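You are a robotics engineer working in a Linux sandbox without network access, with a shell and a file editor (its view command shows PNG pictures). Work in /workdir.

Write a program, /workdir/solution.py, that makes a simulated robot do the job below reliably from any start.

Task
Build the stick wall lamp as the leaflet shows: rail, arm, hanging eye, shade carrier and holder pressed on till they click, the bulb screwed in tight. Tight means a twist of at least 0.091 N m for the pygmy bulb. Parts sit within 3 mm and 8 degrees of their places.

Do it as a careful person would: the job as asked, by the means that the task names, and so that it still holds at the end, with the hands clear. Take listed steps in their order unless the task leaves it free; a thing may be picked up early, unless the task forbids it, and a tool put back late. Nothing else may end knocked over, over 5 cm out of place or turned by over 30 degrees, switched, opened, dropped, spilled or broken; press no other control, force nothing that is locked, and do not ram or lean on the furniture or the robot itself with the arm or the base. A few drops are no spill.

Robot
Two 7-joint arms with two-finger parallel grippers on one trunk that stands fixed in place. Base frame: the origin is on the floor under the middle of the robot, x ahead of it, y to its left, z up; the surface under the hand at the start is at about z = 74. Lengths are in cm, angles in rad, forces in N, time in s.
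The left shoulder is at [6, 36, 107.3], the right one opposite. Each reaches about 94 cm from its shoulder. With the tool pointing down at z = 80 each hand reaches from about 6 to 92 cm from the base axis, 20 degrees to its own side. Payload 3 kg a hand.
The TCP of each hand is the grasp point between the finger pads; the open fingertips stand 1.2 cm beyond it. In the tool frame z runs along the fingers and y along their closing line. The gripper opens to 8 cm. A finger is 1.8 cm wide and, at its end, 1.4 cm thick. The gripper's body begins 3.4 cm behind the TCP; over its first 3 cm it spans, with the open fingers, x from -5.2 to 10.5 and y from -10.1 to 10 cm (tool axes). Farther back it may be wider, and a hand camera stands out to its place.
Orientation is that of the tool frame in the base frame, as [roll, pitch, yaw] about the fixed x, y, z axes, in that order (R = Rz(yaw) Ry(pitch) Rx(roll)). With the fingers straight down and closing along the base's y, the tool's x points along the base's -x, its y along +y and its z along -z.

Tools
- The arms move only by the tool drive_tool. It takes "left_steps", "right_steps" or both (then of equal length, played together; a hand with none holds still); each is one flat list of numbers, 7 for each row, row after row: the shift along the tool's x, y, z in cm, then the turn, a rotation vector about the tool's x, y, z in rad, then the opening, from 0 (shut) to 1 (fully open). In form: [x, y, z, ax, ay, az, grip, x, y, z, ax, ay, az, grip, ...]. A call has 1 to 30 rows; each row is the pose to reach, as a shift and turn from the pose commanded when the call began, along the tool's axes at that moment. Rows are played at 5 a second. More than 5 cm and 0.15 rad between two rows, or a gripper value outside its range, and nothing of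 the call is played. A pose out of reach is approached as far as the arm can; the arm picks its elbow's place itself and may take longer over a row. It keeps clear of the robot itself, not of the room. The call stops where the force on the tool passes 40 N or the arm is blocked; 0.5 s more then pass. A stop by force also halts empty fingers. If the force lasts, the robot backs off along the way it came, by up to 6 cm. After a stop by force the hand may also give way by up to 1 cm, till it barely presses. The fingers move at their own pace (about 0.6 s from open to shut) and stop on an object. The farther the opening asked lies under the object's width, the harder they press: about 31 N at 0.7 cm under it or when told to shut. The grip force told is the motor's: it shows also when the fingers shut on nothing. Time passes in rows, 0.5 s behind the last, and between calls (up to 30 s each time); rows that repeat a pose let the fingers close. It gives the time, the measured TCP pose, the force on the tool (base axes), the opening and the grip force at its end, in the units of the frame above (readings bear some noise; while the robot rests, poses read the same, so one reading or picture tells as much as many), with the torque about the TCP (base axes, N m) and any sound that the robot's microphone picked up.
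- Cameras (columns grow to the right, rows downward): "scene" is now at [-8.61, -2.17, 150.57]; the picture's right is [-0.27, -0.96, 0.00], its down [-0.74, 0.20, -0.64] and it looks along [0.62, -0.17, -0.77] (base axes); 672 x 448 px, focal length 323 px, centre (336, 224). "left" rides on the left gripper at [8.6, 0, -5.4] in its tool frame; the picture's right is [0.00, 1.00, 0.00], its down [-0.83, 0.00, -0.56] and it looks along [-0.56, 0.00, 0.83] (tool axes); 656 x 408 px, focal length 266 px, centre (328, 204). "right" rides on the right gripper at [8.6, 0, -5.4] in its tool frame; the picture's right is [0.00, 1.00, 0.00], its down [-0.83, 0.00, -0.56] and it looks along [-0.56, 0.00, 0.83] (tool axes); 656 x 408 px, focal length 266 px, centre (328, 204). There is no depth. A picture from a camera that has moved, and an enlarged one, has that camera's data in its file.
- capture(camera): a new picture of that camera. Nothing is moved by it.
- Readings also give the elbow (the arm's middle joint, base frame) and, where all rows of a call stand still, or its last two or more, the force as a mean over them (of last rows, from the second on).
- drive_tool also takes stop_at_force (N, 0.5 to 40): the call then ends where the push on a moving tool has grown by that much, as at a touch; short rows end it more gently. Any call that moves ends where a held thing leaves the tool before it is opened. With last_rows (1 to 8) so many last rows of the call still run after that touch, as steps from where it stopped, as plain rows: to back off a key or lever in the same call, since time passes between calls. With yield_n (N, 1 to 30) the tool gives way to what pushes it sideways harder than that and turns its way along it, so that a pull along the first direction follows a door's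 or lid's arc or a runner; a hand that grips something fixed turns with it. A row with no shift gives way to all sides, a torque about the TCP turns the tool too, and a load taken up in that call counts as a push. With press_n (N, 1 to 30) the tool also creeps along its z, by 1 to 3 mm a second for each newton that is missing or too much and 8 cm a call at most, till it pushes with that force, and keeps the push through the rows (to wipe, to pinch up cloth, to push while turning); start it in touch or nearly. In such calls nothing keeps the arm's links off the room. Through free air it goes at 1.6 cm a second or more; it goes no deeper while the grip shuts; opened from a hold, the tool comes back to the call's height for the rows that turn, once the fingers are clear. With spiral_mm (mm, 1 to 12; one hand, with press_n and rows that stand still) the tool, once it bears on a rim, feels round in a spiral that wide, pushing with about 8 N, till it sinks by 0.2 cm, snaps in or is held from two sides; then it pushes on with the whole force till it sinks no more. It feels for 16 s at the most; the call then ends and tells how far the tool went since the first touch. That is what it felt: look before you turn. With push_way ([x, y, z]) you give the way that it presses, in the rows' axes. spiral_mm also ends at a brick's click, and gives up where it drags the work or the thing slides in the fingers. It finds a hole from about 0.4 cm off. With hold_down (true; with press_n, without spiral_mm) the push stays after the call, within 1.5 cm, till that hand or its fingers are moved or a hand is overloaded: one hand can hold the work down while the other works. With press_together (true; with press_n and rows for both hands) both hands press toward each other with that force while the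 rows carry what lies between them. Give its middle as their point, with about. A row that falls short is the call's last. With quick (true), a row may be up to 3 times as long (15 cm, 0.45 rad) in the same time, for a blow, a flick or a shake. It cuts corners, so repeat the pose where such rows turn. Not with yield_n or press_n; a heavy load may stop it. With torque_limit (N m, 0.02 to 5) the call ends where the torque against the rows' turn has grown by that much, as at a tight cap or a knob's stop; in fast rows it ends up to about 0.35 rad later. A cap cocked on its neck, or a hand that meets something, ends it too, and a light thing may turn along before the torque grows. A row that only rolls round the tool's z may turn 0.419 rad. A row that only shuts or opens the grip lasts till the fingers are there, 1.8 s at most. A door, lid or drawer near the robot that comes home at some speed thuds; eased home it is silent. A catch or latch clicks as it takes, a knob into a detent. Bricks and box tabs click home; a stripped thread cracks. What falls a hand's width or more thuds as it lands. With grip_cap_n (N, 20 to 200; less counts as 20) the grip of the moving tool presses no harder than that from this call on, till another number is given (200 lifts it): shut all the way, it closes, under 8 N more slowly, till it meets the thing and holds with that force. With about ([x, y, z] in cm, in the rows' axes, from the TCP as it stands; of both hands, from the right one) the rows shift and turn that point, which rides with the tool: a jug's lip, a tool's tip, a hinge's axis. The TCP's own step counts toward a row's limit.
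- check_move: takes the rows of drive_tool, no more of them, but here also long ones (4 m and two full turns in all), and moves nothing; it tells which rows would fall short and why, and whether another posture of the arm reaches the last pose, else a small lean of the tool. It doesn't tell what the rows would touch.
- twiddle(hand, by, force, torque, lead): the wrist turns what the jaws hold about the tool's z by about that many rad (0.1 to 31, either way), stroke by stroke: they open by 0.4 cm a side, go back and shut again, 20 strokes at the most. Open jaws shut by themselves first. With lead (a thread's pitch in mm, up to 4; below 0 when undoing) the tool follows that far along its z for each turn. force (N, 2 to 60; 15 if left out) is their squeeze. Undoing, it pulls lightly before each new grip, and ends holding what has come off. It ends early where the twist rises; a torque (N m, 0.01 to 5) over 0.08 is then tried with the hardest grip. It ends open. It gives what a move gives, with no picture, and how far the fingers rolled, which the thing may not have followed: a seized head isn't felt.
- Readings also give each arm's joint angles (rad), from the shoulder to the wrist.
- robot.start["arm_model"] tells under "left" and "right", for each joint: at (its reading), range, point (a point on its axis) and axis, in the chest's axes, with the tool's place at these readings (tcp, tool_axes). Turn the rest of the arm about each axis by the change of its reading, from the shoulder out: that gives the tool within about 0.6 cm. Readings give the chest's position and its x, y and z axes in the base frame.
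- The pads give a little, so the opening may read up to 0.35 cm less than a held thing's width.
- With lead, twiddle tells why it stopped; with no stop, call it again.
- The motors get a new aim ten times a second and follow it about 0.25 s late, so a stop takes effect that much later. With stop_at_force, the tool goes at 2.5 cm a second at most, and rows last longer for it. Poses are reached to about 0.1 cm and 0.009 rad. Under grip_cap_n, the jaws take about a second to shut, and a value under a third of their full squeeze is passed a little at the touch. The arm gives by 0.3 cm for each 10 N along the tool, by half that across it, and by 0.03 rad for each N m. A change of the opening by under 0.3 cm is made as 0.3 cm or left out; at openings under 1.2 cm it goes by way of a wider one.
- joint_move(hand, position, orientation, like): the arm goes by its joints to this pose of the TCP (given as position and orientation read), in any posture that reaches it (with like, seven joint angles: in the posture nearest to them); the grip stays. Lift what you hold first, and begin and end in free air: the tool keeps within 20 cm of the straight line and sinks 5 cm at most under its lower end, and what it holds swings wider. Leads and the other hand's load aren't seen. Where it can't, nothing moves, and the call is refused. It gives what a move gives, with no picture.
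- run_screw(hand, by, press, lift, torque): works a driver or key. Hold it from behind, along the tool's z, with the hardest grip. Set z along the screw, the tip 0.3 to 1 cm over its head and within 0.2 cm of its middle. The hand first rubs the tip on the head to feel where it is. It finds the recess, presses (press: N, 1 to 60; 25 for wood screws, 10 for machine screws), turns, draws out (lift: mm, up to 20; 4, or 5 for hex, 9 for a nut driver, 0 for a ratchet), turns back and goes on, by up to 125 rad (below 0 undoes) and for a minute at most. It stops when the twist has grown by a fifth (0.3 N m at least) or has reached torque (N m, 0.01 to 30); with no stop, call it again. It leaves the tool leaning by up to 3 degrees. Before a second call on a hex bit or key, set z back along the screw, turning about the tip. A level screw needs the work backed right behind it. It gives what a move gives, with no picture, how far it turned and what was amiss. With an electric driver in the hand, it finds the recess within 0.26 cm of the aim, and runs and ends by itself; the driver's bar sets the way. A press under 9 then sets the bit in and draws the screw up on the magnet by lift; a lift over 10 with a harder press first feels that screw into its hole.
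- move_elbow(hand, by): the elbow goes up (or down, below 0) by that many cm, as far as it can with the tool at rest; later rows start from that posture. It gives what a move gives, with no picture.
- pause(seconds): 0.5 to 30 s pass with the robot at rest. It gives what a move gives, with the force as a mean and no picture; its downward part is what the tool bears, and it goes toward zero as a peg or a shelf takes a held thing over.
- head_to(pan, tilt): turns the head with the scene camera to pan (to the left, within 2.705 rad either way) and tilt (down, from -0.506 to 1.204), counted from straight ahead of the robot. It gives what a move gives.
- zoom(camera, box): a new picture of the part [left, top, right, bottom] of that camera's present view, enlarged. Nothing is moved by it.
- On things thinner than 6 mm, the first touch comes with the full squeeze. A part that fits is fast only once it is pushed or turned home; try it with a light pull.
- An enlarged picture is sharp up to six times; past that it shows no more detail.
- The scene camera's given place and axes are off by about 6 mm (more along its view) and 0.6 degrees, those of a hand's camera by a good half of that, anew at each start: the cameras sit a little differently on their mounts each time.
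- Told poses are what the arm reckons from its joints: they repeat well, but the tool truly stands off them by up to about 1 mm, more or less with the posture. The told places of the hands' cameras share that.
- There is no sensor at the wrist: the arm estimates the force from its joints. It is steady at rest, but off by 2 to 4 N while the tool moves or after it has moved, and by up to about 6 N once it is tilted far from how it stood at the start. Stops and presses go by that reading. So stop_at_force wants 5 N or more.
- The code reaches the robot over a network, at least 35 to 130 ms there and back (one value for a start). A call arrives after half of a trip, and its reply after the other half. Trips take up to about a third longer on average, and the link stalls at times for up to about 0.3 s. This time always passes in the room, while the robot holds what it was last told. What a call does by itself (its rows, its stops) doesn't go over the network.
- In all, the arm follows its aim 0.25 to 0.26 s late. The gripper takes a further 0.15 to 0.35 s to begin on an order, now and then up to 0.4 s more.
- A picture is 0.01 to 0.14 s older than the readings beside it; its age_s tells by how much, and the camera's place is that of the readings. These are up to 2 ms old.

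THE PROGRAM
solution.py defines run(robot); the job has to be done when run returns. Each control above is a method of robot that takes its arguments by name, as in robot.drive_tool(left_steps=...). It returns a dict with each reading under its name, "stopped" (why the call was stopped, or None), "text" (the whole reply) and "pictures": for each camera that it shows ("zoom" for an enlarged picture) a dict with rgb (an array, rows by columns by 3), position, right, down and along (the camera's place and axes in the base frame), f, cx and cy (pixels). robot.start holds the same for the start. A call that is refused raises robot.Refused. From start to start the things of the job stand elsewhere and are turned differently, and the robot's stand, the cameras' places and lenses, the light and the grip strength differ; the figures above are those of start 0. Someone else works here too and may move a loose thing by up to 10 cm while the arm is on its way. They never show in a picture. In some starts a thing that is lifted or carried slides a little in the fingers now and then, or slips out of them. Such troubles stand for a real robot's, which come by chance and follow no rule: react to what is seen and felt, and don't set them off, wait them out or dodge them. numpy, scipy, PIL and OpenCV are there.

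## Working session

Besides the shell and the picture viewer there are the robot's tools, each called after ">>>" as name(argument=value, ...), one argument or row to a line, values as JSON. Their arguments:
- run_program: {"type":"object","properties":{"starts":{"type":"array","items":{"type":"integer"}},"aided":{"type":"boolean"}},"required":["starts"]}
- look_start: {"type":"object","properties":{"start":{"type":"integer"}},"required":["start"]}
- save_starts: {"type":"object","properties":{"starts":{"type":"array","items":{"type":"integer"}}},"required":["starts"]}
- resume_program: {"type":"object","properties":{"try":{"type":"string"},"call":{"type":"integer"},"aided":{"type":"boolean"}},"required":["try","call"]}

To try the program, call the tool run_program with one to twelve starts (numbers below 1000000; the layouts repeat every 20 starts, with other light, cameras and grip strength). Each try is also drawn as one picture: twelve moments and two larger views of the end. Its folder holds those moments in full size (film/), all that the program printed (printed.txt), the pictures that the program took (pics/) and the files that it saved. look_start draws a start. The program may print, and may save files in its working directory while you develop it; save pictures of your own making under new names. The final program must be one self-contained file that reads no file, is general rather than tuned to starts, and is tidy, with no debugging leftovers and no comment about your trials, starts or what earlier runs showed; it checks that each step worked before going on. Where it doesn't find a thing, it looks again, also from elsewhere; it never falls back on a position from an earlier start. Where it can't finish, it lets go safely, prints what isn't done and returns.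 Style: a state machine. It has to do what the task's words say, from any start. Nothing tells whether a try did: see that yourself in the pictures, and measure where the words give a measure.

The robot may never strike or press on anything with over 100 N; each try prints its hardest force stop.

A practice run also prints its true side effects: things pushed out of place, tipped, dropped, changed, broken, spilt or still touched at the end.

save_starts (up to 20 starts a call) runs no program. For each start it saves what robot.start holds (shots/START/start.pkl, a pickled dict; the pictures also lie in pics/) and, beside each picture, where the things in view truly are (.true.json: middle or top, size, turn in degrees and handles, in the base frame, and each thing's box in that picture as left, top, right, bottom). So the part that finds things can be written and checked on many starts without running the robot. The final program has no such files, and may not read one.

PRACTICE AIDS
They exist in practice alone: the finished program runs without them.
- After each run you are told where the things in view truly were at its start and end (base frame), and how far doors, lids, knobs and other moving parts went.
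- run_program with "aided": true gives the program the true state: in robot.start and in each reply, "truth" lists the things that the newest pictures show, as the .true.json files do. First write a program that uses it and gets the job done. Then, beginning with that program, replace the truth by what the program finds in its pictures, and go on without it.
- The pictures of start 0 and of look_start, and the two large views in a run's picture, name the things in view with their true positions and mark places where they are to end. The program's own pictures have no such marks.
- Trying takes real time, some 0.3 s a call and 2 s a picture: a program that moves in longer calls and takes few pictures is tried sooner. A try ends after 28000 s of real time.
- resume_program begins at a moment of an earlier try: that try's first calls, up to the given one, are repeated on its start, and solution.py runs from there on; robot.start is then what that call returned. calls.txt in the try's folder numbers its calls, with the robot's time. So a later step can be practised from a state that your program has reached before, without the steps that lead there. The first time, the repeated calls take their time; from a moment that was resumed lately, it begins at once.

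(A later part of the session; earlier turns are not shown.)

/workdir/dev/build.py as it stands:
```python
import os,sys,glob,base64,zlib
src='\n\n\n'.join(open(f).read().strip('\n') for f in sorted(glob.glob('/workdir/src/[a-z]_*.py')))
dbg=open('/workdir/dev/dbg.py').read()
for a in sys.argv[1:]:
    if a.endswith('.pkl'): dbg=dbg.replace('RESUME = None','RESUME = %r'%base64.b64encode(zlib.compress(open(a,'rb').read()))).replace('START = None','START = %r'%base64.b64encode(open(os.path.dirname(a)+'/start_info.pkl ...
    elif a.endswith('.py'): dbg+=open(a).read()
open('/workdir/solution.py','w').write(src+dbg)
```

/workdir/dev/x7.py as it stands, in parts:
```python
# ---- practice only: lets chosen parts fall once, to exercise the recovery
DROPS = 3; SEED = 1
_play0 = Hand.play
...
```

```bash
cd /workdir && cat src/e_hand.py
```

```text
# ---------------------------------------------------------------------------- the hands

DOWN = pose(turn=(0, PI, 0))
OPEN = 8.0


class Trouble(Exception):
    """Something did not go as planned."""


SETBACKS = (Trouble, ArithmeticError, LookupError, TypeError, ValueError, cv2.error)     # or the pictures made no sense


def tool_pose(point, yaw, pitch=0.0):
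    """Fingers down, the camera looking along the yaw; pitch swings the camera's sight downward."""
    return flat(*point, yaw) @ pose(turn=(0, pitch, 0)) @ DOWN


class Link:
    """The robot's controls, with the newest readings and the number of joints that were heard to click and still hold."""

    def __init__(self, robot):
        self.robot, self.readings, self.clicks = robot, dict(robot.start), 0

    def __call__(self, control, **arguments):
        try:
            reply = getattr(self.robot, control)(**arguments)
        except self.robot.Refused as refusal:
            raise Trouble(f"{control} was refused: {refusal}") from refusal
        if "left_position" in reply:
            self.readings = reply
        heard = str(reply.get("heard"))
        self.clicks += heard.count("snap") - heard.count("pop")
        return reply

    def settle(self):
        self("pause", seconds=0.6)


class Arm:
    """An arm's joints, to tell which poses (in the base frame) it holds with ease."""

    def __init__(self, start, side):
        model = start["arm_model"][side]
        chest = axes_at(start["chest position"], *unit(np.array(start["chest axes"])[1:]))
        self.rest = np.array(model["at"])
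        self.axes, self.points = unit(np.array(model["axis"]) @ chest[:3, :3].T), apply(chest, model["point"])
        self.tool = chest @ axes_at(model["tcp"], *unit(np.array(model["tool_axes"])[1:]))
        self.low, self.high = np.array(model["range"]).T + [[0.04], [-0.04]]
        self.low[3] = 0.5       # the arm never stretches quite straight
        self.easy = np.r_[self.rest[:6], (self.low[6] + self.high[6]) / 2]

    def forward(self, angles):
        """For rows of joint angles: the tool's poses, and the joints' axes and places."""
        m, step = np.tile(np.eye(4), (2, len(angles), 1, 1))
        axes, points = [], []
        for axis, point, turn in zip(self.axes, self.points, (angles - self.rest).T):
            axes.append(m[:, :3, :3] @ axis)
            points.append(m[:, :3, :3] @ point + m[:, :3, 3])
            step[:, :3, :3] = Rotation.from_rotvec(np.outer(turn, axis)).as_matrix()
            step[:, :3, 3] = point - step[:, :3, :3] @ point
            m = m @ step
        return m @ self.tool, np.stack(axes, 1), np.stack(points, 1)

    def solve(self, goals):
        """Joint angles for the goals, and their strain: about 1 at ease, infinite out of reach."""
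        angles = np.tile(self.easy, (len(goals), 1))
        for weight in np.r_[np.full(30, 0.1), np.zeros(8)]:
            tools, axes, points = self.forward(angles)
            turn = Rotation.from_matrix(goals[:, :3, :3] @ tools[:, :3, :3].transpose(0, 2, 1)).as_rotvec()
            miss = np.c_[(goals - tools)[:, :3, 3] / 30, turn][..., None]
            rates = np.concatenate([np.cross(axes, tools[:, None, :3, 3] - points) / 30, axes], 2)
            tight = np.exp((self.low - angles) / 0.25) - np.exp((angles - self.high) / 0.25)
            pull = weight * (0.5 * (self.easy - angles) + 3 * tight)[..., None]
            back = rates.transpose(0, 2, 1)
            step = (pull + rates @ np.linalg.solve(back @ rates + 0.003 * np.eye(6), miss - back @ pull))[..., 0]
            step /= np.maximum(1, np.abs(step).max(1, keepdims=True) / 0.3)
            angles = (angles + step).clip(self.low, self.high)
        strain = 4 * np.abs(tight).sum(1) + 0.15 * ((angles - self.easy) ** 2).sum(1)
        return angles, np.where(np.abs(miss).max((1, 2)) < 0.01, strain, np.inf)


class Hand:
    def __init__(self, link, side, scene):
        self.link, self.side, self.scene = link, side, scene
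        self.arm = Arm(link.readings, side)
        self.sign = 1 if side == "left" else -1
        self.partner = None
        self.board = np.eye(4)       # the board in the base frame, as this arm reckons
        self.offset = np.eye(4)      # the camera's true pose against its told one
        self.aim = self.reading()    # the pose last commanded, in the base frame
        self.opening = self.gap
        self.load = None             # what it holds, as a body in the tool frame
        picture = link.readings["pictures"][side]
        self.mount = inverse(self.aim) @ camera_pose(picture)
        self.lens = {key: picture[key] for key in ("rgb", "f", "cx", "cy")}

    # ---- readings

    def reading(self):
        m = pose(self.link.readings[self.side + "_position"])
        m[:3, :3] = Rotation.from_euler("xyz", self.link.readings[self.side + "_orientation"]).as_matrix()
        return m

    @property
    def tool(self):
        return inverse(self.board) @ self.reading()

    @property
    def held(self):
        """The pose of what it holds."""
        return self.tool @ self.load.pose

    @property
    def gap(self):
        return self.link.readings[self.side + "_finger_gap"]

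    @property
    def angles(self):
        return np.array(self.link.readings[self.side + "_joint angles"])

    @property
    def cramped(self):
        """Whether the wrist is rolled far over or nearly straight."""
        return abs(self.angles[4]) > 1.4 or self.angles[5] < 0.3

    @property
    def push(self):
        """The force with which the tool bears down."""
        return self.link.readings[self.side + "_force"][2]

    @property
    def shape(self):
        return hand_shape(round(self.gap, 1))

    @property
    def parking(self):
        return inverse(self.board) @ tool_pose((50, 33 * self.sign, 108), -0.6 * self.sign)

    @property
    def parked(self):
        return apart(self.tool, self.parking)[0] < 2

    def bodies(self):
        """The hand and what it holds."""
        return [Body(self.shape, self.tool), *([Body(self.load.shape, self.held)] if self.load else [])]

    def swing(self, tool):
        """The tool's yaw from this hand's middle posture, counted outward."""
        middle = PI / 2 - 0.6 * self.sign
        across = tool[:3, 1]
        return -self.sign * ((np.arctan2(-across[0], across[1]) - middle + PI) % (2 * PI) - PI)

    def solve(self, goals):
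        return self.arm.solve(self.board @ np.reshape(goals, (-1, 4, 4)))

    def strain(self, goals):
        return self.solve(goals)[1] if len(goals) else np.zeros(0)

    # ---- plain moves

    def rows(self, steps):
        return [float(x) for step in steps for x in (*step, np.clip(self.opening / OPEN, 0, 1))]

    def play(self, steps, **options):
        """Plays rows, given as vectors from the commanded pose, and keeps track of that pose."""
        reply = self.link("drive_tool", **{self.side + "_steps": self.rows(steps)}, **options)
        self.aim = self.reading() if reply["stopped"] else self.aim @ from_vector(steps[-1])
        if self.load and ("left the tool" in str(reply["stopped"]) or self.gap < 0.08):
            self.scene.last_seen, self.load = self.held[:3, 3], None
            raise Trouble(f"the {self.scene.kind.name} slipped out of the {self.side} hand")
        return reply

    def move(self, goal, speed=3.0, **options):
        """Goes straight to a pose, gently at both ends, at about `speed` cm a row."""
        while True:
            way = to_vector(inverse(self.aim) @ self.board @ goal)
            count = max(1, int(np.ceil(max(np.linalg.norm(way[:3]) / speed, np.linalg.norm(way[3:]) / 0.09))))
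            shares = (1 - np.cos(np.linspace(0, PI, min(count, 29) + 2)[1:])) / 2 * min(1, 29 / count)
            reply = self.play(np.outer(shares, way), **options)
            if reply["stopped"] or count <= 29:
                break
        distance, angle = apart(self.aim, self.reading())
        self.aim = between(self.aim, self.reading(), 1.0 if distance > 0.15 or angle > 0.015 else 0.3)
        return reply

    def go(self, goal, speed=3.0):
        """A move through free air, which has to arrive."""
        for _ in range(2):
            stopped = self.move(goal, speed)["stopped"]
            distance, angle = apart(self.tool, goal)
            if stopped:
                raise Trouble(f"the {self.side} hand was stopped: {stopped}")
            if distance < 0.3 and angle < 0.03:
                return
        raise Trouble(f"the {self.side} hand fell short by {distance:.1f} cm and {angle:.2f} rad")

    def feel(self, shift, force, pace=0.25):
        """Shifts the tool along the board's axes till it meets the force.  Tells whether it did."""
        way = np.r_[(inverse(self.aim) @ self.board)[:3, :3] @ shift, 0, 0, 0]
        count = int(np.clip(np.ceil(np.linalg.norm(shift) / pace), 1, 30))
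        return bool(self.play(np.outer(np.arange(1, count + 1) / count, way), stop_at_force=force)["stopped"])

    def creep(self, goal):
        """Goes the last bit of a way by feel.  Tells how far short of the goal it met something twice."""
        for _ in range(2):
            if not self.feel(goal[:3, 3] - self.tool[:3, 3], 8, 0.3):
                return 0.0
        return apart(goal, self.tool)[0]

    def relax(self):
        """Takes back whatever the tool is pushed beyond where it stands."""
        if apart(self.aim, self.reading())[0] > 0.15:
            self.play(np.outer((0.4, 0.8, 1), to_vector(inverse(self.aim) @ self.reading())))

    def set_gap(self, gap, squeeze=200):
        self.opening = min(gap, OPEN)
        self.play(np.zeros((2, 6)), grip_cap_n=squeeze)

    def let_go(self, room=0.4):
        self.load = None
        self.set_gap(self.gap + 2 * room)

    def reaches(self, *goals):
        steps = [to_vector(inverse(self.aim) @ self.board @ goal) for goal in goals]
        reply = self.link("check_move", **{self.side + "_steps": self.rows(steps)})
        return not reply.get(self.side + " hand would fall short")

    # ---- ways round the things on the board

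    def room(self, tool, limit):
        """How far the hand and its load would keep from the things about and the other hand, up to a limit."""
        obstacles, partner = self.scene.obstacles(), self.partner.bodies()
        for shape, at in [(self.shape, tool), *([(self.load.shape, tool @ self.load.pose)] if self.load else [])]:
            limit = min(clearance(shape, at, obstacles, limit), clearance(shape, at, partner, limit + 1) - 1)
        return limit

    def free(self, stops, least=None):
        """Whether it keeps the least distance on straight ways between the stops, or else comes hardly any nearer."""
        least = min(self.room(stops[0], 0.5) - 0.1, 0.4) if least is None else least
        for a, b in zip(stops, stops[1:]):
            length, done = np.dot(apart(a, b), (1, 18)) + 1e-6, 0.0
            while done < 1:
                done = min(1, done + max(0.5, self.room(between(a, b, done), max(least, 0) + 3) - least) / length)
                if self.room(between(a, b, done), max(least, 0) + 0.1) <= least:
                    return False
        return True

    def exits(self):
        """Poses nearby to which the way is free, beginning with its own."""
        tool, out = self.tool, flat(-8 * self.sign, 0)
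        nearby = [tool, backed(tool, 7), out @ tool, raised(tool, 7), flat(0, -7) @ tool, out @ backed(tool, 12)]
        return (stop for stop in nearby if self.free([tool, stop]))

    def routes(self, goal, margin):
        """Stops on ways up, across and down, each as low as the things about allow."""
        halfway = []
        if apart(self.tool, goal)[1] > 1.5:
            middle = (self.angles + self.solve(goal)[0]) / 2
            halfway = [inverse(self.board) @ self.arm.forward(middle)[0][0]]
        entries = [entry for entry in (goal, backed(goal, 7)) if self.free([raised(entry, 12), entry, goal], 0.3)]
        for start, entry in ((start, entry) for start in self.exits() for entry in entries[:1]):
            for height in np.arange(max(start[2, 3], entry[2, 3]), 50, 1.5):
                stops = [raised(end, height - end[2, 3]) for end in (start, *halfway, entry)]
                if halfway:
                    stops[1][:3, 3] = (stops[0] + stops[2])[:3, 3] / 2
                if self.room(stops[0], margin + 0.1) > margin and self.free(stops, margin):
                    if self.free([start, stops[0]]) and self.free([stops[-1], entry], 0.3):
                        yield [start, *stops, entry, goal]
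                    break

    def follow(self, stops):
        for stop in stops:
            if apart(stop, self.tool)[0] > 0.3 or apart(stop, self.tool)[1] > 0.02:
                self.go(stop, 2.0 if apart(stop, stops[-1])[0] < 0.1 else 3.0)

    def travel_to_any(self, goals, margin=2.0, insist=False):
        """Goes to the first of the goals that can be reached, and tells which that is; else None.

        If it insists, the other hand has to make way."""
        goals = list(goals)
        roll, bend = self.angles[4:6]
        for goal in goals if abs(roll) < PI / 2 or bend > 0.1 else ():
            if len(goals) == 1 or self.strain([goal])[0] < np.inf:
                for stops in itertools.islice(self.routes(goal, margin), 3 if len(goals) == 1 else 1):
                    if self.reaches(*stops):
                        self.follow(stops)
                        return goal
        if goals and insist and not self.partner.parked:
            self.partner.park(insist=False)
        elif goals and self.cramped:
            self.unwind()
        else:
            return None
        return self.travel_to_any(goals, margin)

    def travel(self, goal, margin=2.0):
        if self.travel_to_any([goal], margin, insist=not self.partner.load) is None:
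            raise Trouble(f"no free way for the {self.side} hand")

    def park(self, insist=True):
        """Goes high to its own side, in an easy posture."""
        if self.travel_to_any([self.parking], insist=insist) is None or self.cramped:
            self.unwind()

    def unwind(self):
        """Goes to its parking place by its joints, which frees a wrist that has flipped over or is at its end."""
        for stop in self.exits():
            if self.room(stop, 3.1) > 3 and self.reaches(stop):
                self.follow([stop])
                break
        start, end = self.angles, self.solve(self.parking)[0][0]
        least, shares = np.clip(self.room(self.tool, 3) - 0.5, 0.3, 2.5), np.linspace(0, 1, 13)[:, None]
        for spread, detour in zip(np.linspace(0, 0.7, 200), np.random.default_rng(0).normal(size=(200, 7))):
            way = start + shares * (end - start) + np.interp(shares, (0, 0.25, 1), (0, spread, 0)) * detour
            tools = self.arm.forward(way)[0]
            if (way > self.arm.low)[1:].all() and (way < self.arm.high)[1:].all() and self.free(
                    [self.tool, *(inverse(self.board) @ tools[1:])], least):
                break
        else:
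            raise Trouble(f"the {self.side} hand is shut in")
        log('unwind', self.side, start, spread, least)
        for angles, tool in zip(way[3::3], tools[3::3]):
            reply = self.link("joint_move", hand=self.side, position=tool[:3, 3].tolist(), like=angles.tolist(),
                              orientation=Rotation.from_matrix(tool[:3, :3]).as_euler("xyz").tolist())
            self.aim = self.reading()
            if reply["stopped"]:
                break
        if self.cramped:
            raise Trouble(f"the {self.side} wrist did not come free")

    # ---- the camera

    def facing(self, point, distance, yaw, pitch):
        """The tool pose at which the camera has the point in the middle of its picture."""
        tool = tool_pose((0, 0, 0), yaw, pitch)
        tool[:3, 3] = point - apply(tool @ self.mount, (0, 0, distance))
        return tool

    def look_down_on(self, point, turn, pitch):
        """Takes the camera to a place high over a point, about as asked.  Tells whether there was one."""
        tallest = max([apply(b.pose, b.shape.bounds())[:, 2].max() for b in self.scene.bodies()], default=0)
        distance = 29 + max(0, tallest - 12)
        changes = ((0, 1), (0.2, 1), (0.2, 0.7), (0.4, 1), (0.4, 0.7), (-0.2, 1), (-0.2, 0.7))
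        goals = [self.facing(point, distance, PI / 2 + turn * share * self.sign, pitch - less) for less, share in changes]
        if self.travel_to_any(goals) is None:
            return False
        self.link.settle()
        return True

    def view(self, picture):
        fingers = Body(Shape(blanks=palm_boxes()[:2] + finger_boxes(self.gap)), self.tool)
        return View(picture, inverse(self.board) @ camera_pose(picture) @ self.offset, [fingers, self.partner.bodies()[0]])

    def look(self, points):
        """An enlarged picture that takes in these points."""
        whole = View(self.lens, self.tool @ self.mount @ self.offset)
        pixels = whole.project(np.asarray(points, float))[0].clip(0, whole.size)
        half = whole.size / 2 * np.clip((np.ptp(pixels, axis=0) / whole.size).max(), 1 / 6, 1)
        centre = ((pixels.min(0) + pixels.max(0)) / 2).clip(half, whole.size - half)
        corners = [int(round(x)) for x in (*(centre - half), *(centre + half))]
        return self.view(self.link("zoom", camera=self.side, box=corners)["pictures"]["zoom"])

    def look_round(self, points):
        """Enlarged pictures of the points from several sides."""
        return [self.look(points) for turn, pitch in ((0.0, 0.0), (0.9, 0.1), (-0.5, 0.6), (-1.5, 0.0))
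                if self.look_down_on(points.mean(0), turn, pitch)]

    def scan(self):
        """Wide views of this hand's half of the board, which also calibrate its camera."""
        told, views, misfit = [], [], np.inf
        for x, turn, pitch in ((23, 0.0, 0.0), (23, 0.8, 0.15), (13, -0.5, 0.6), (18, -1.4, 0.1)):
            if self.look_down_on((-x * self.sign, 0, 0), turn, pitch):
                picture = self.link("capture", camera=self.side)["pictures"][self.side]
                view = self.view(picture)
                if register(view, rough=not views):
                    told.append(camera_pose(picture))
                    views.append(view)
                    self.board, self.offset, misfit = calibrate(told, [v.camera for v in views], self.board)
        log('calib', self.side, len(views), to_vector(self.board), to_vector(self.offset), misfit)
        if len(views) < 3 or misfit > 12:
            raise Trouble("the board's grid was not made out")
        return views
```

```bash
cd /workdir && sed -n 1,310p src/f_job.py
```

```text
# ---------------------------------------------------------------------------- the job

PATIENCE = 12           # setbacks that are put up with in one step
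BULB_STEP = [kind for kind, _ in STEPS].index(BULB)
BULB_TURN = 9.2         # how far it turns till it is tight
BULB_PITCH = 2.8        # of its thread, in mm
BULB_TWIST = 0.2        # N m, with a margin over what counts as tight


class Job:
    """The state machine.  Each state is a method that returns the next one."""

    def __init__(self, robot):
        self.link, self.scene = Link(robot), Scene()
        self.hands = [Hand(self.link, side, self.scene) for side in ("left", "right")]
        self.hands[0].partner, self.hands[1].partner = self.hands[::-1]
        self.worker = self.hands[0]
        self.item = self.plan = None
        self.views = []                       # the newest wide views
        self.missed = []                      # tool poses at which the present part was not got
        self.setbacks = [0] * (len(STEPS) + 1)
        self.hitches = 0                      # the setbacks since the part in hand was taken
        self.rounds = 0                       # attempts at what is being done just now
        self.clicks = 0                       # those heard before the present part came to its place
        self.screwed, self.tight = 0.0, False

    def run(self):
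        state = self.survey
        while state:
            try:
                state = state()
            except SETBACKS as trouble:
                print(f"Setback: {trouble}")
                self.setbacks[len(self.scene.placed)] += 1
                self.hitches += 1
                state = self.recover if self.troubles <= PATIENCE else self.give_up

    # ---- helpers

    @property
    def kind(self):
        return self.scene.kind

    @property
    def troubles(self):
        return self.setbacks[len(self.scene.placed)]

    def once_more(self, limit, reason):
        self.rounds += 1
        if self.rounds > limit:
            self.rounds = 0
            raise Trouble(reason)

    def sight_board(self):
        return find_board(self.link("capture", camera="scene")["pictures"]["scene"])

    def scan(self):
        self.views = []
        for hand in self.hands:
            if not hand.load:
                hand.partner.park()
                self.views += hand.scan()

    def find_lamp(self, volume):
        found = max(find_standing(self.views, volume, self.scene.lamp, 0, (0, PI)), key=lambda f: f[0], default=None)
        if found is None:
            raise Trouble("the back plate was not found")
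        self.scene.plate = found[1].pose

    def post(self, hand, region, busy=()):
        """Takes a hand to its own side of a region, to watch it, clear of the other one at these poses."""
        spot = region.mean(0)
        others = [Body(hand_shape(OPEN), tool) for tool in busy]
        rise = 0.45 if spot[2] < 8 else 0.22
        asides = np.roll((0.55, 0.35, 0.8, 0.2), -self.troubles)
        goals = [hand.facing(spot, distance, PI / 2 - hand.sign * (PI / 2 - aside), rise + lift - 0.97)
                 for distance, aside, lift in itertools.product((25, 30, 34), asides, (0, 0.25))]
        obstacles, bends = self.scene.obstacles(), hand.solve(goals)[0][:, 5]
        free = [goal for goal, bend in zip(goals, bends) if bend > 0.2
                and clearance(hand.shape, goal, obstacles, 2.7) >= 2.7 and clearance(hand.shape, goal, others, 4.2) >= 4.2]
        return hand.travel_to_any(free) is not None

    def grip(self, hand, grasp, at):
        """Closes the fingers on the part, which they centre and square between them."""
        hand.set_gap(0, self.kind.squeeze)
        log('gap', hand.gap, 'for', grasp.width)
        if hand.gap < 0.08 or abs(hand.gap - grasp.width) > 0.3:
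            raise Trouble(f"the fingers did not close on the {self.kind.name}")
        off = to_vector(inverse(hand.tool) @ at @ grasp.pose) * (1, 0, 1, 0, 1, 0)
        hand.load = Body(self.kind.shape, from_vector(off) @ inverse(grasp.pose))
        self.worker, self.hitches = hand, 0

    def onward(self):
        """The state that goes on with the part in hand."""
        seat = self.plan.seat
        return self.set_down if seat is None else self.carry if seat.hand is self.worker else self.hand_over

    def next_task(self):
        loose = BULB_STEP in self.scene.placed and not self.tight
        return self.steady if loose else self.approach if self.scene.undone else self.review

    def twist(self, by):
        """Turns the bulb.  Tells whether it was the twist that ended this."""
        hand = self.worker
        reply = self.link("twiddle", hand=hand.side, by=by, force=15, torque=BULB_TWIST, lead=np.sign(by) * BULB_PITCH)
        log('twiddle', reply['stopped'], reply['fingers rolled'], reply['strokes'], hand.tool[:3, 3], self.link.readings['left_force'], self.link.readings['right_force'])
        hand.aim, hand.opening = hand.reading(), hand.gap
        self.screwed = max(0.0, self.screwed + np.sign(by) * abs(reply["fingers rolled"]))
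        return "twist" in str(reply["stopped"])

    def look_at(self, points):
        self.link.settle()
        return self.worker.look(points), self.worker.partner.look(points)

    def fit_lamp(self, views, about, fixed, shape=None):
        """Fits the lamp, and lays the second view to the first by it."""
        lamp = self.scene.fit_lamp(views, 0.6, about, fixed, shape)
        views[1].play = (0.15, 0.15, 0.15, 0.003, 0.003, 0.003)
        refine(views, [lamp], fixed, (0.25, 0.15, 0.1))
        views[1].play = (0,) * 6
        return lamp

    def fit_load(self, views, fixed):
        """Fits the held part, which may have slid and swung between the fingers, and spun if it is round."""
        kind, tool, held = self.kind, self.worker.tool, self.worker.held
        axes = axes_at(tool[:3, 3], tool[:3, 1], (held if kind.round else tool)[:3, 2])
        play = (1, 0.1, 1, 0.01 if kind.round else 0.004, 0.3, 0.3 if kind in (HOLDER, SHADE) else 0.003)
        body = Body(kind.shape, held, play, axes)
        best = locate(views, body, (0.6, 0.2, 0.6, 0, 0.12, 0), fixed)
        if best.support < 0.55:
            best = max(best, locate(views, body, (1.5, 0, 1.5, 0, 0.6, 0), fixed), key=lambda fit: fit.evidence)
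        if kind is HOLDER:
            best = locate(views, best, (0, 0, 0, 0, 0, PI / 4), fixed)
        return best

    def measure(self):
        """Finds where the held part and the lamp are, from the pictures of both hands."""
        hand, scene = self.worker, self.scene
        foot = apply(hand.held, hand.load.shape.bounds().clip(None, (9, 9, 4)))
        views = self.look_at(np.vstack([scene.fit_region(), foot]))
        lamp = self.fit_lamp(views, scene.home[:3, 3], [Body(hand.load.shape, hand.held)])
        held = self.fit_load(views, [lamp])
        views[1].play = (0.05, 0.05, 0.05, 0.002, 0.002, 0.002)
        refine(views, [lamp, held], (), (0.1, 0.07, 0.05))
        show(self.kind.name, views, [lamp, held])
        log('measure: slid', to_vector(inverse(hand.tool) @ held.pose @ inverse(hand.load.pose)), 'sup %.2f/%.0f' % (held.support, held.seen), 'lamp', to_vector(lamp.pose), 'sup %.2f/%.0f' % (lamp.support, lamp.seen))
        if min(held.support, lamp.support) < SURE:
            raise Trouble(f"the {self.kind.name} and the lamp were not both made out")
        hand.load.pose, scene.plate = inverse(hand.tool) @ held.pose, lamp.pose

    def seat_pose(self):
        """The tool pose that has the held part in its place."""
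        seat = self.plan.seat
        homes = [home @ inverse(self.worker.load.pose) for home in self.scene.homes()]
        return min(homes, key=lambda tool: apart(tool, seat.tool)[1])

    def offset(self):
        """Where the held part stands from its place."""
        held = self.worker.held
        return to_vector(inverse(self.scene.nearest_home(held)) @ held)

    def note_placed(self, at):
        scene = self.scene
        step = scene.undone[0]
        scene.note(step, inverse(scene.plate) @ scene.nearest_home(at))
        self.rounds = 0
        return step

    def inspect(self, views, steps):
        """How far the parts of these steps stand from their places; None for one that does not show there."""
        scene = self.scene
        rest = scene.built(set(scene.placed) - set(steps))
        parts = [Body(STEPS[step][0].shape, scene.plate @ scene.placed[step]) for step in steps]
        lamp = self.fit_lamp(views, parts[0].pose[:3, 3], parts, rest)
        if lamp.support < SURE:
            raise Trouble("the lamp was not made out")
        scene.plate = lamp.pose
        homes = [scene.plate @ scene.placed[step] for step in steps]
        parts = [Body(part.shape, home, (0.3, 0.1, 0.5, 0.1, 0.05, 0.03), home) for part, home in zip(parts, homes)]
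        for k, step in enumerate(steps):
            ranges = (0.2, 0.12, 0.4, 0.18, 0, 0) if STEPS[step][0] is BRACE else (0.2, 0.2, 0.8, 0, 0, 0)
            parts[k] = locate(views, parts[k], ranges, [lamp, *parts[:k], *parts[k + 1:]])
        show('inspect', views, [lamp, *parts])
        log('inspect', *[(to_vector(inverse(h) @ p.pose), '%.2f/%.0f' % (p.support, p.seen)) for h, p in zip(homes, parts)], 'lamp', to_vector(lamp.pose)[[0, 1, 5]], '%.2f' % lamp.support)
        return [to_vector(inverse(home) @ part.pose) if part.support > SURE else None for home, part in zip(homes, parts)]

    def undo(self, step):
        self.scene.last_seen = apply(self.scene.plate, STEPS[step][1])
        self.scene.note(step, None)
        raise Trouble(f"the {STEPS[step][0].name} does not sit in its place")

    def withdraw(self, hand):
        """Takes a hand back by feel till it is clear of the things and of the other hand."""
        hand.relax()
        if not hand.load and hand.opening < hand.gap - 0.1:
            hand.let_go()
        for _ in range(5):
            if hand.room(hand.tool, 2) >= 2:
                break
            hand.move(raised(hand.tool, 3) if hand.load else backed(hand.tool, 3), 1.0, stop_at_force=12)

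    # ---- states: finding things

    def survey(self):
        """Finds the board, calibrates the hand cameras, and finds the plate and the parts on their stands."""
        board = self.sight_board()
        for pan in (0.0, -0.5, 0.5):
            if board is None:
                self.link("head_to", pan=pan, tilt=0.85)
                board = self.sight_board()
        if board is None:
            for hand in self.hands:
                hand.move(inverse(hand.board) @ pose((-4, 5 * hand.sign, 5)) @ hand.reading(), stop_at_force=10)
            raise Trouble("the board was not found")
        for hand in self.hands:
            hand.board = board
        self.scan()
        scene, volume = self.scene, carve(self.views)
        self.find_lamp(volume)
        found = [(merit, Item(kind, fit.pose, True)) for kind in dict(STEPS) for merit, fit in
                 find_standing(self.views, volume, kind.stored, kind.stand_z, (0, PI) if kind.turns == 1 else (0,))]
        for _, item in sorted(found, key=lambda option: -option[0]):
            if scene.lacks(item.kind) and not any(body.near(apply(item.pose, [item.kind.shape.middle]), 1) for body in scene.bodies()):
                scene.items.append(item)
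        if len(scene.items) == len(STEPS):
            scene.background = ndimage.grey_dilation(oddness(self.views, scene.bodies(), scene.plate)[1], 3)
        return self.approach

    def recover(self):
        """Frees the hands from whatever they were at."""
        self.link.settle()
        if self.scene.plate is None:
            return self.survey
        for hand in sorted(self.hands, key=lambda hand: hand.load is not None):
            self.withdraw(hand)
        return self.search

    def search(self):
        """Looks the board over again, and forgets the parts that are not where they were."""
        scene, board = self.scene, self.sight_board()
        if board is not None and apart(board, self.worker.board)[0] > 3:
            for hand in self.hands:
                hand.board = board
        self.scan()
        lamp = scene.fit_lamp(self.views, 1.0, scene.plate[:3, 3])
        log('search: lamp', to_vector(lamp.pose), '%.2f' % lamp.support)
        if lamp.support > SURE:
            scene.plate = lamp.pose
        else:
            self.find_lamp(carve(self.views))
        if self.worker.load:
            return self.onward() if self.hitches % 3 else self.set_down
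        for item in list(scene.items):
            fit = item.fitted(self.views, 0.5, scene.bodies(item)[-1:])
            log('  ', item.kind.name, '%.2f/%.0f' % (fit.support, fit.seen), to_vector(inverse(item.pose) @ fit.pose))
            if item.stored and fit.support > SURE:
                item.pose = fit.pose
            else:
                scene.remove(item)
        return self.next_task()

    def hunt(self):
        """Looks closely wherever the missing part may lie, from where it was last seen outward."""
        scene, kind = self.scene, self.kind
        radius, bodies, best = kind.shape.radius, scene.bodies(), None
        points, odd = oddness(self.views, bodies, scene.plate)
        spots = odd_spots(points, np.maximum(odd - scene.background, 0), radius, scene.last_seen)
        if np.linalg.norm((scene.last_seen - scene.home[:3, 3])[:2]) < 3:
            spots.insert(0, scene.home[:3, 3])
        elif np.linalg.norm((np.array(spots[:2]) - scene.last_seen)[:, :2], axis=1).min() > 2.5:
            spots.insert(1, scene.last_seen * (1, 1, 0))
        log('hunt', kind.name, scene.last_seen, np.array(spots).round(1).tolist())
        for spot in spots:
            hand, reach = self.hands[int(spot[0] > 0)], max(3.0, 0.7 * radius)
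            hand.partner.park()
            views = hand.look_round(spot + square(radius + 0.7 * reach, 0, radius))
            dump('hunt', views)
            fit = find_fallen(views, kind, spot, reach, bodies) if len(views) > 1 else None
            log('  spot', spot, len(views), fit and (to_vector(fit.pose), '%.2f/%.0f' % (fit.support, fit.seen)))
            if fit is None or fit.support < CHANCE or fit.seen < 6 * radius:
                continue
            views += hand.look_round(apply(fit.pose, kind.shape.bounds(0.7)))
            fit = best_twin(views, fit, bodies)
            show('hunt', views[-3:], [fit])
            log('  closer', to_vector(fit.pose), '%.2f/%.0f' % (fit.support, fit.seen))
            by_leaflet = apply(fit.pose, kind.shape.middle)[1] > BOARD[1] + 3
            if fit.support > (CLEAR if by_leaflet else SURE) and (best is None or fit.evidence > best.evidence):
                best = fit
            if best and best.support > CLEAR:
                break
        if best is None:
            raise Trouble(f"the {kind.name} was not found")
        if kind is SHADE and best.pose[2, 2] < 0:
            best.pose = best.pose @ pose(2 * kind.shape.middle, PI * X)
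        distance, angle = apart(scene.nearest_home(best.pose), best.pose)
        if not kind.clicks and distance < (0.5 if kind is BULB else 0.2) and angle < (0.3 if kind is BULB else 0.07):
            self.note_placed(best.pose)
            return self.review if kind is BRACE else self.next_task()
        scene.items.append(Item(kind, best.pose, False))
        return self.approach

    # ---- states: taking a part

    def approach(self):
        """Chooses how to take the next part, goes before it and looks at it closely."""
        scene, kind = self.scene, self.kind
        log('=====', kind.name, self.link.readings['t'])
        if scene.lacks(kind):
            return self.hunt
        item = min((item for item in scene.items if item.kind is kind), key=lambda item: (item.stored, -item.pose[1, 3]))
```

```bash
cd /workdir && sed -n 311,600p src/f_job.py; cat dev/dbg.py
```

```text
        for plan in plans(self.hands, item):
            hand, tool, seat = plan.pick.hand, plan.pick.tool, plan.seat
            if any(apart(tool, missed)[0] < 0.4 and apart(tool, missed)[1] < 0.1 for missed in self.missed):
                continue
            direct = seat is not None and seat.hand is hand
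            busy = [backed(tool, 4), raised(seat.tool, kind.entry + 0.7)] if direct else []
            if not (direct and self.post(hand.partner, scene.fit_region(), busy)):
                hand.partner.park()
            hand.set_gap(plan.pick.grasp.opening)
            if hand.travel_to_any([backed(tool, 4)], 1.4, insist=True) is not None and hand.reaches(tool):
                break
        else:
            raise Trouble(f"there is no way to take the {kind.name}")
        log('plan', describe(plan))
        self.item, self.plan, self.worker = item, plan, hand
        self.missed.append(tool)
        self.link.settle()
        view = hand.look(apply(item.pose, item.body().shape.bounds(0.8)))
        fit = item.fitted([view], 0.5, [Body(scene.lamp, scene.plate)])
        show(kind.name, [view], [fit])
        log('sight', to_vector(inverse(item.pose) @ fit.pose), '%.2f/%.0f' % (fit.support, fit.seen))
        if fit.support < (CLEAR if item.stored else SURE):
            raise Trouble(f"the {kind.name} is not where it was")
        item.pose = plan.pick.at = fit.pose
        return self.pick

    def pick(self):
        """Takes the part and lifts it.  For a flat one the fingertips feel for what it lies on."""
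        hold, item = self.plan.pick, self.item
        hand = hold.hand
        tips = apply(hold.tool, fingers_shape(hold.grasp.opening).wire)[:, 2].min()
        over = tips - apply(item.pose, np.vstack(item.kind.shape.corners))[:, 2].min()
        low = not item.stored and over < 0.2
        hand.go(backed(hold.tool, 2.5))
        if hand.creep(raised(hold.tool, 0.35 - over if low else 0)) > 0.25:
            raise Trouble(f"the fingers met something at the {self.kind.name}")
        if low:
            touched = hand.feel(-0.7 * Z, 7, 0.1)
            hand.move(raised(hand.tool, max(over, 0) + 0.06) if touched else hold.tool)
        log('at', to_vector(inverse(hold.tool) @ hand.tool), low, over)
        self.grip(hand, hold.grasp, item.pose)
        self.scene.remove(item)
        self.missed, self.rounds = [], 0
        hand.go(raised(hand.tool, 3.5), 1.0)
        return self.onward()

    def hand_over(self):
        """The other hand takes the part in the grasp in which it can be put in."""
        giver, grasp, meeting = self.worker, self.plan.seat.grasp, self.plan.meeting
        taker = giver.partner
        taker.set_gap(grasp.opening)
        taker.park()
        giver.travel(meeting @ inverse(giver.load.pose), 1.0)
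        taker.travel(backed(meeting @ grasp.pose, STAND_OFF), 1.0)
        for back in (5, 2.5):
            views = self.look_at(apply(giver.held, giver.load.shape.bounds(1.0)))
            held = self.fit_load(views, [])
            views[0].play = (0.1, 0.1, 0.1, 0.002, 0.002, 0.002)
            refine(views, [held], (), (0.15, 0.1, 0.06))
            show('over', views, [held])
            log('hand over', to_vector(inverse(giver.held) @ held.pose), '%.2f/%.0f' % (held.support, held.seen))
            if held.support < SURE:
                raise Trouble(f"the {self.kind.name} was not made out in the fingers")
            giver.load.pose = inverse(giver.tool) @ held.pose
            taker.go(backed(held.pose @ grasp.pose, back), 2.0)
        if taker.creep(held.pose @ grasp.pose) > 0.25:
            raise Trouble(f"the fingers met something at the {self.kind.name}")
        self.grip(taker, grasp, held.pose)
        giver.let_go(0.35)
        giver.go(backed(giver.tool, STAND_OFF), 1.5)
        giver.park()
        return self.carry

    def set_down(self):
        """Lays the part on a free piece of the board, as it lay before."""
        hand = self.worker
        hand.partner.park()
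        holds = open_places(hand, self.plan.pick.at)
        if hand.travel_to_any([raised(hold.tool, 2.5) for hold in holds[:20]], 1.0) is None:
            raise Trouble(f"there is no room to set the {self.kind.name} down")
        hand.feel(-3.5 * Z, 6)
        hand.relax()
        self.scene.last_seen = apply(hand.held, hand.load.shape.middle)
        hand.let_go()
        hand.go(backed(hand.tool, 5), 1.0)
        return self.search

    # ---- states: putting it in

    def carry(self):
        """Brings the part over its place, low for as far as the way is free."""
        hand, kind = self.worker, self.kind
        goal = raised(self.seat_pose(), kind.entry + kind.hover)
        region = self.scene.fit_region()
        if not self.post(hand.partner, region, [hand.tool, goal]):
            hand.partner.park()
        way = (hand.tool - goal)[:3, 3]
        if way[2] < -6 and np.linalg.norm(way[:2]) > 19:
            low = pose(np.r_[16 * unit(way[:2]), way[2]]) @ goal
            if hand.free([hand.tool, low], 1.2) and hand.reaches(low):
                hand.go(low)
        hand.travel(goal, 1.0)
        if hand.partner.parked and not self.post(hand.partner, region, [goal]):
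            raise Trouble("there is no place for the watching hand")
        self.clicks = self.link.clicks
        return self.align

    def align(self):
        """Brings the part square and just over its place, by sight."""
        hand, kind = self.worker, self.kind
        self.once_more(7, f"the {kind.name} does not go in")
        self.measure()
        off = self.offset()
        log('off', off)
        if off[2] > kind.entry + 3:
            hand.go(raised(self.seat_pose(), off[2]), 0.5)
            hand.feel((kind.entry + 1.0 - off[2]) * Z, 6, 0.5)
            return self.align
        if off[2] < kind.entry:
            hand.go(raised(hand.tool, kind.entry + 0.5 - off[2]), 0.5)
        hand.go(raised(self.seat_pose(), kind.entry + 0.35), 0.5)
        return self.insert if np.abs(off[:2]).max() < 0.3 and np.abs(off[3:]).max() < 0.03 * self.rounds else self.align

    def insert(self):
        """Lowers the part till it is in its place or something stops it twice at the same height."""
        hand, kind = self.worker, self.kind
        height = np.inf
        while height - self.offset()[2] > 0.08 and self.offset()[2] > (0.2 if kind.clicks else 0.06):
            height = self.offset()[2]
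            way = (self.seat_pose() - hand.tool)[:3, 3]
            hand.feel(way + 0.2 * unit(way), 6, 0.2)
            log('in', self.offset(), hand.link.readings[hand.side + '_force'], self.link.clicks)
        if self.offset()[2] > (1.2 if kind.clicks or kind is BULB else 0.3):
            return self.align
        return self.press if kind.clicks else self.release

    def press(self):
        """Pushes in short strokes till the part is down and has clicked."""
        hand = self.worker
        rest, depth = hand.push, self.offset()[2] + 0.45
        for _ in range(8):
            error = (self.seat_pose() - hand.tool)[:2, 3]
            met = hand.feel(np.r_[0.7 * error, -depth], min(36 - hand.push + rest, 30), 0.1)
            log('press', met, self.offset(), hand.link.readings[hand.side + '_force'], self.link.clicks)
            if met or hand.push > 33 or self.link.clicks > self.clicks and self.offset()[2] < 0.2:
                break
            depth = 0.25
        hand.relax()
        return self.release if self.link.clicks > self.clicks else self.align

    def release(self):
        """Lets the part go and sees that it stays in its place."""
        hand, kind, region = self.worker, self.kind, self.scene.fit_region()
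        step = self.note_placed(hand.held)
        hand.let_go()
        hand.go(backed(hand.tool, 3.5), 1.0)
        if kind is BRACE:
            return self.review
        off, = self.inspect(self.look_at(region), [step])
        if self.link.clicks <= self.clicks if kind.clicks else off is None or np.linalg.norm(off[:2]) > 0.3:
            self.undo(step)
        return self.next_task()

    def steady(self):
        """The right hand goes over the bulb; the left takes the holder, so that no joint of the lamp bears the twist."""
        scene, (hand, self.worker) = self.scene, self.hands
        barrel = apply(scene.plate, STEPS[BULB_STEP][1])
        hand.park()
        self.worker.set_gap(BULB.width + 1.6)
        self.worker.travel(tool_pose(barrel + BULB.grips[0] + 4 * Z, PI), 1.0)
        hand.set_gap(6)
        obstacles = scene.obstacles()
        goals = [tool_pose(barrel, aside, -PI / 2) for aside in (0.0, 0.3, -0.15, 0.45)]
        before = hand.travel_to_any(backed(goal, 16) for goal in goals if hand.strain([goal])[0] < np.inf and all(
            clearance(hand.shape, backed(goal, back), obstacles, 1) > 0.2 for back in (0, 2, 4, 8, 12)))
        if before is None:
            raise Trouble("the holder cannot be reached from the side")
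        hand.go(backed(before, -12))
        self.link.settle()
        lamp = scene.fit_lamp([hand.look(barrel + square(4, -8.5, 2.5))], 0.3, barrel)
        shift, across = apply(lamp.pose, STEPS[BULB_STEP][1]) - barrel, before[:3, 1]
        log('steady', yaw_of(before), 'shift', shift, lamp.support)
        if lamp.support < SURE:
            raise Trouble("the lamp is not where it was")
        if hand.creep(pose(across * (across @ shift)) @ backed(before, -16)) > 0.25:
            raise Trouble("the fingers met something at the holder")
        hand.set_gap(HOLDER.width + 0.7)
        hand.set_gap(0)
        if abs(hand.gap - HOLDER.width) > 0.3:
            raise Trouble("the fingers did not close on the holder")
        return self.tighten

    def tighten(self):
        """Screws the bulb in till the twist rises twice.  If that comes too early, it is backed off and begun anew."""
        hand, holding, scene = self.worker, self.worker.partner, self.scene
        barrel, clicks = apply(scene.plate, STEPS[BULB_STEP][1]), self.link.clicks
        self.link.settle()
        lamp = scene.fit_lamp([hand.look(barrel + square(4, -4, 6))], 0.3, barrel)
        log('axis', apply(lamp.pose, STEPS[BULB_STEP][1]) - barrel, lamp.support)
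        if lamp.support > SURE:
            barrel[:2] = apply(lamp.pose, STEPS[BULB_STEP][1])[:2]
        grasp = tool_pose(barrel + BULB.grips[0], PI)
        hand.go(raised(grasp, 3.5))
        if hand.creep(grasp) > 0.25:
            raise Trouble("the fingers met something at the bulb")
        hand.set_gap(0, BULB.squeeze)
        if abs(hand.gap - BULB.width) > 0.3:
            self.undo(BULB_STEP)
        stops = [self.twist(by) for by in (20, 3)]
        self.tight = all(stops) and self.screwed > 0.7 * BULB_TURN
        if all(stops) and not self.tight:
            self.twist(-self.screwed - 0.5)
        hand.set_gap(BULB.width + 1.6)
        hand.go(raised(hand.tool, 4), 1.0)
        holding.feel(-0.25 * Z, 5, 0.05)
        if self.link.clicks < clicks:
            holding.feel(-1.2 * Z, 28, 0.1)
            holding.relax()
        holding.let_go(0.3)
        holding.set_gap(6)
        holding.go(backed(holding.tool, 16), 1.5)
        if not self.tight:
            raise Trouble("the bulb is not tight")
        scene.note(BULB_STEP, raised(scene.placed[BULB_STEP], -BULB_TURN / (2 * PI) * BULB_PITCH / 10))
        log('tight', self.screwed, self.link.clicks - clicks)
        holding.park()
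        return self.approach

    def review(self):
        """Sees that the braces stand upright in their slots."""
        scene = self.scene
        hand = self.worker = self.hands[int(scene.plate[0, 0] < 0)]
        steps = [step for step in scene.placed if STEPS[step][0] is BRACE]
        region = apply(scene.plate, box(-10, -2, -3, 3, 0, 8))
        if not self.post(hand, region):
            hand.partner.park()
            if not self.post(hand, region):
                raise Trouble("there is no place from which to see the braces")
        leaning = False
        for step, off in zip(steps, self.inspect(self.look_at(region), steps)):
            if off is None or np.linalg.norm(off[:3]) > 0.3 or off[3] * np.sign(STEPS[step][1][1]) > 0.07:
                self.undo(step)
            leaning |= abs(off[3]) > 0.05
        return self.straighten if leaning else self.next_task() if scene.undone else self.finish

    def straighten(self):
        """Brings the fingers together about the braces, which tips one that leans outward back upright."""
        hand, scene = self.worker, self.scene
        self.once_more(3, "the braces do not stay upright")
        holds = [Hold(hand, Grasp(backed(tool_pose((x, 0, z), yaw, pitch), 0.9), 2.9, 5.0, -z), scene.plate)
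                 for x, z in ((-4.9, 5.4), (-5.4, 4.7), (-6.4, 3.4)) for yaw in (0, PI) for pitch in span(1.4, 0.1)]
        holds = feasible(holds, lambda tool: [backed(tool, back) for back in (0, 2, 4, 7)], scene.obstacles())
        hand.set_gap(5.0)
        before = hand.travel_to_any([backed(hold.tool, 7) for hold in holds[:20]], 1.2)
        if before is None or hand.creep(backed(before, -7)) > 0.3:
            raise Trouble("the braces cannot be reached")
        log('straighten', to_vector(inverse(scene.plate) @ hand.tool))
        for gap in (3.8, 3.3, 2.9, 3.3, 5.0):
            hand.set_gap(gap)
        hand.go(before, 1.5)
        return self.review

    # ---- states: the end

    def finish(self):
        for hand in self.hands:
            hand.park()
        print("The lamp is built.")

    def give_up(self):
        """Puts down what is held, takes the hands clear and tells what is left."""
        steps = [lambda hand=hand: self.withdraw(hand) for hand in self.hands]
        steps += [self.set_down] * bool(self.worker.load) + [hand.park for hand in self.hands]
        for step in steps if self.scene.plate is not None else ():
            try:
                step()
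            except SETBACKS as trouble:
                print(f"Setback: {trouble}")
        left = [STEPS[step][0].name for step in self.scene.undone] or ["the last check of the braces"]
        print("Not done: " + ", ".join(left))


def run(robot):
    Job(robot).run()


# ======================= development hooks
import pickle, base64, zlib, time, sys, traceback
np.set_printoptions(precision=3, suppress=True, linewidth=200)
_N = [0]; _CALLS = [0]
def dump(n, views): pickle.dump([dict(rgb=v.rgb.astype(np.uint8), f=v.f, cx=v.centre[0], cy=v.centre[1], C=v.camera, bl=[(b.shape.source, b.pose) for b in v.blockers]) for v in views], open('d%03d_%s.pkl' % (_CALLS[0], n), 'wb'))
def log(*a): print(*a)
def picture_of(n, a): cv2.imwrite('p%03d_%s.png' % (_CALLS[0], n), cv2.resize((a.T[::-1].clip(0, 1) ** .5 * 255).astype(np.uint8), None, fx=3, fy=3))
def describe(p):
    d = lambda h: h and '%s c%.1f lean %.2f sw %.2f w %.2f at %s' % (h.hand.side, h.cost, np.arccos(min(1, -h.tool[2, 2])), h.hand.swing(h.tool), h.grasp.width, h.grasp.pose[:3, 3].round(1))
    return '%s -> %s %s' % (d(p.pick), d(p.seat), '' if p.meeting is None else to_vector(p.meeting).round(1))
def _overlay(view, bodies):
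    im = np.ascontiguousarray(view.rgb.astype(np.uint8))
    for b in bodies:
        P, px, n, sc, L = visible_edges(view, b, [o for o in bodies if o is not b])
        if not len(P): continue
        off, cl = nearest_edges(view, px, n, max(1.5, 0.06 * np.median(sc)))
        for p, o, c, s in zip(px, off, cl, sc):
            col = (0, 0, 255) if c > .3 and abs(o / s) < .03 else (255, 0, 0) if c > .3 else (255, 0, 255)
            cv2.circle(im, tuple(int(x) for x in (p - .5) * 16), 14, col, -1, cv2.LINE_AA, 4)
    return im[::-1, ::-1]
def show(name, views, bodies):
    _N[0] += 1
    cv2.imwrite('o%02d_%s.jpg' % (_N[0], name.replace(' ', '_')), np.hstack([_overlay(v, bodies) for v in views])[..., ::-1], [1, 92])
_KINDS = {k.name: k for k in [PLATE] + [s[0] for s in STEPS]}
class _P(pickle.Pickler):
    def persistent_id(self, o):
        if isinstance(o, Kind): return ('k', o.name)
        if isinstance(o, Shape):
            for k in _KINDS.values():
                if o is k.shape: return ('s', k.name)
            return ('n', o.source)
        if isinstance(o, Hand): return ('h', o.side)
        if isinstance(o, (Body, Item, Scene, Plan, Hold, Grasp)):
            return ('o', type(o).__name__, id(o), dict(o.__dict__))
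class _U(pickle.Unpickler):
    seen = {}
    def persistent_load(self, p):
        if p[0] == 'k': return _KINDS[p[1]]
        if p[0] == 's': return _KINDS[p[1]].shape
        if p[0] == 'n': return Shape(*p[1])
        if p[0] == 'h': return self.hands[p[1] == 'right']
        if p[2] not in self.seen:
            cls = globals()[p[1]]; o = cls.__new__(cls)
            o.__dict__.update(p[3]); self.seen[p[2]] = o
        return self.seen[p[2]]
_TRUE = {}; _BUSY = [""]
_call0 = Link.__call__
def _call(self, control, **a):
    _CALLS[0] += 1
    r = _call0(self, control, **a)
    for t in r.get('truth', []):
        old = _TRUE.setdefault(t['name'], [])
        d = lambda o: np.abs(np.r_[np.subtract(o['centre'], t['centre']) / 0.45, ((o['yaw'] - t['yaw'] + 180) % 360 - 180) / 4.5, (o['tilt'] - t['tilt']) / 4.5]).max()
        if not any(d(o) < 1 for o in old):
            if len(old) >= 1 + ('brace' in t['name']) and t['name'].split()[-1] not in _BUSY[0]:
                print('   CHANGE call', _CALLS[0], t['name'], t['centre'], t['yaw'], t['tilt'], 'was', old[-1]['centre'], old[-1]['yaw'], old[-1]['tilt'])
            old.append(t)
    if r.get('heard'): print('   heard', r['heard'], _CALLS[0], control)
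    if r.get('stopped') and 'changed by as much' not in r['stopped']: print('   stopped', r['stopped'][:250])
    if control == 'check_move' and 'short' in r['text']: print('   check', r['text'][28:260])
    return r
Link.__call__ = _call
_go0 = Hand.go
def _go(self, goal, *a, **k):
    try: return _go0(self, goal, *a, **k)
    except Trouble as t:
        if 'short' in str(t):
            print('   short', to_vector(goal), self.link.readings[self.side + '_joint angles']); self.reaches(goal)
        raise
Hand.go = _go
_SKIP = ('link', 'lens', 'partner', 'scene', 'arm')
def _wrap(name):
    f = getattr(Job, name)
    def g(self):
        d = dict(state=name, job={k: v for k, v in self.__dict__.items() if k not in ('link', 'hands', 'views', 'survey')}, calls=_CALLS[0], clicks=self.link.clicks, hands=[{k: v for k, v in h.__dict__.items() if k not in _SKIP} for h in self.hands])
        with open('st_%03d_%d_%s.pkl' % (_CALLS[0], len(self.scene.placed), name), 'wb') as fh: _P(fh).dump(d)
        _BUSY[0] = self.kind.name if self.scene.undone and name not in ('survey', 'approach', 'search', 'hunt') else ''
        _STATE[0] = name
        try: return f(self)
        except SETBACKS[1:]: traceback.print_exc(file=sys.stdout, limit=-3); raise
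    g.__name__ = name
    setattr(Job, name, g)
_STATE = ['']
_src = [n for n in Job.__dict__ if callable(Job.__dict__[n])]
for _n in _src[_src.index('survey'):]:
    if Job.__dict__[_n].__code__.co_argcount == 1: _wrap(_n)
def tru(link, *names):
    out = {}
    for cam in ('scene', 'left', 'right'):
        r = _call0(link, 'capture', camera=cam); _CALLS[0] += 1
        for t in r.get('truth', []): out[t['name'] + str(round(t['centre'][0]) if 'brace' in t['name'] else '')] = t
    print('  TRUE', '; '.join('%s %s y%s t%s z%s' % (n.split()[-1], t['centre'][:2], t['yaw'], t['tilt'], t['foot_top_z'][0]) for n, t in out.items() if not names or any(x in n for x in names)))
RESUME = None
START = None
def run(robot):
    import io
    t0 = time.time()
    if RESUME:
        pics = {s: dict(rgb=np.zeros((408, 656, 3), np.uint8), f=266.2, cx=328, cy=204, position=[0, 0, 0], right=[1, 0, 0], down=[0, 1, 0], along=[0, 0, 1]) for s in ('left', 'right')}
        st = dict(robot.start if 'left_position' in robot.start else robot.pause(seconds=0.5)); st['pictures'] = pics
        old = pickle.loads(base64.b64decode(START))
        st.update({k: old[k] for k in ('arm_model', 'chest position', 'chest axes')})
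        for s in pics: pics[s].update(old['lens'][s])
        class R:
            start = st
            def __getattr__(s, n): return getattr(robot, n)
        job = Job(R()); _U.hands = job.hands
        d = _U(io.BytesIO(zlib.decompress(base64.b64decode(RESUME)))).load()
        job.__dict__.update(d['job']); _CALLS[0] = d['calls'] + ('left_position' not in robot.start); job.link.clicks = d['clicks']
        for h, v in zip(job.hands, d['hands']): h.__dict__.update(v); h.scene = job.scene
        first = getattr(job, d['state']); real = job.survey
        def once():
            job.survey = real
            return first()
        job.survey = once
    else:
        job = Job(robot)
        old = {k: robot.start[k] for k in ('arm_model', 'chest position', 'chest axes')}
        old['lens'] = {h.side: {k: h.lens[k] for k in ('f', 'cx', 'cy')} for h in job.hands}
    pickle.dump(old, open('start_info.pkl', 'wb'))
    try: job.run()
    except Exception: traceback.print_exc(file=sys.stdout, limit=-3)
    print("-" * 1500)
    print('real time %.0f cpu %.0f' % (time.time() - t0, time.process_time()))
```

```bash
cd /workdir && sed -i 's/SEED = 1$/SEED = 2/' dev/x7.py && head -3 dev/x7.py && cp -r src src_v4 && python3 dev/build.py dev/x7.py && python3 -c "import ast;ast.parse(open('solution.py').read())"
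```

```text
# ---- practice only: lets chosen parts fall once, to exercise the recovery
DROPS = 3; SEED = 2
```

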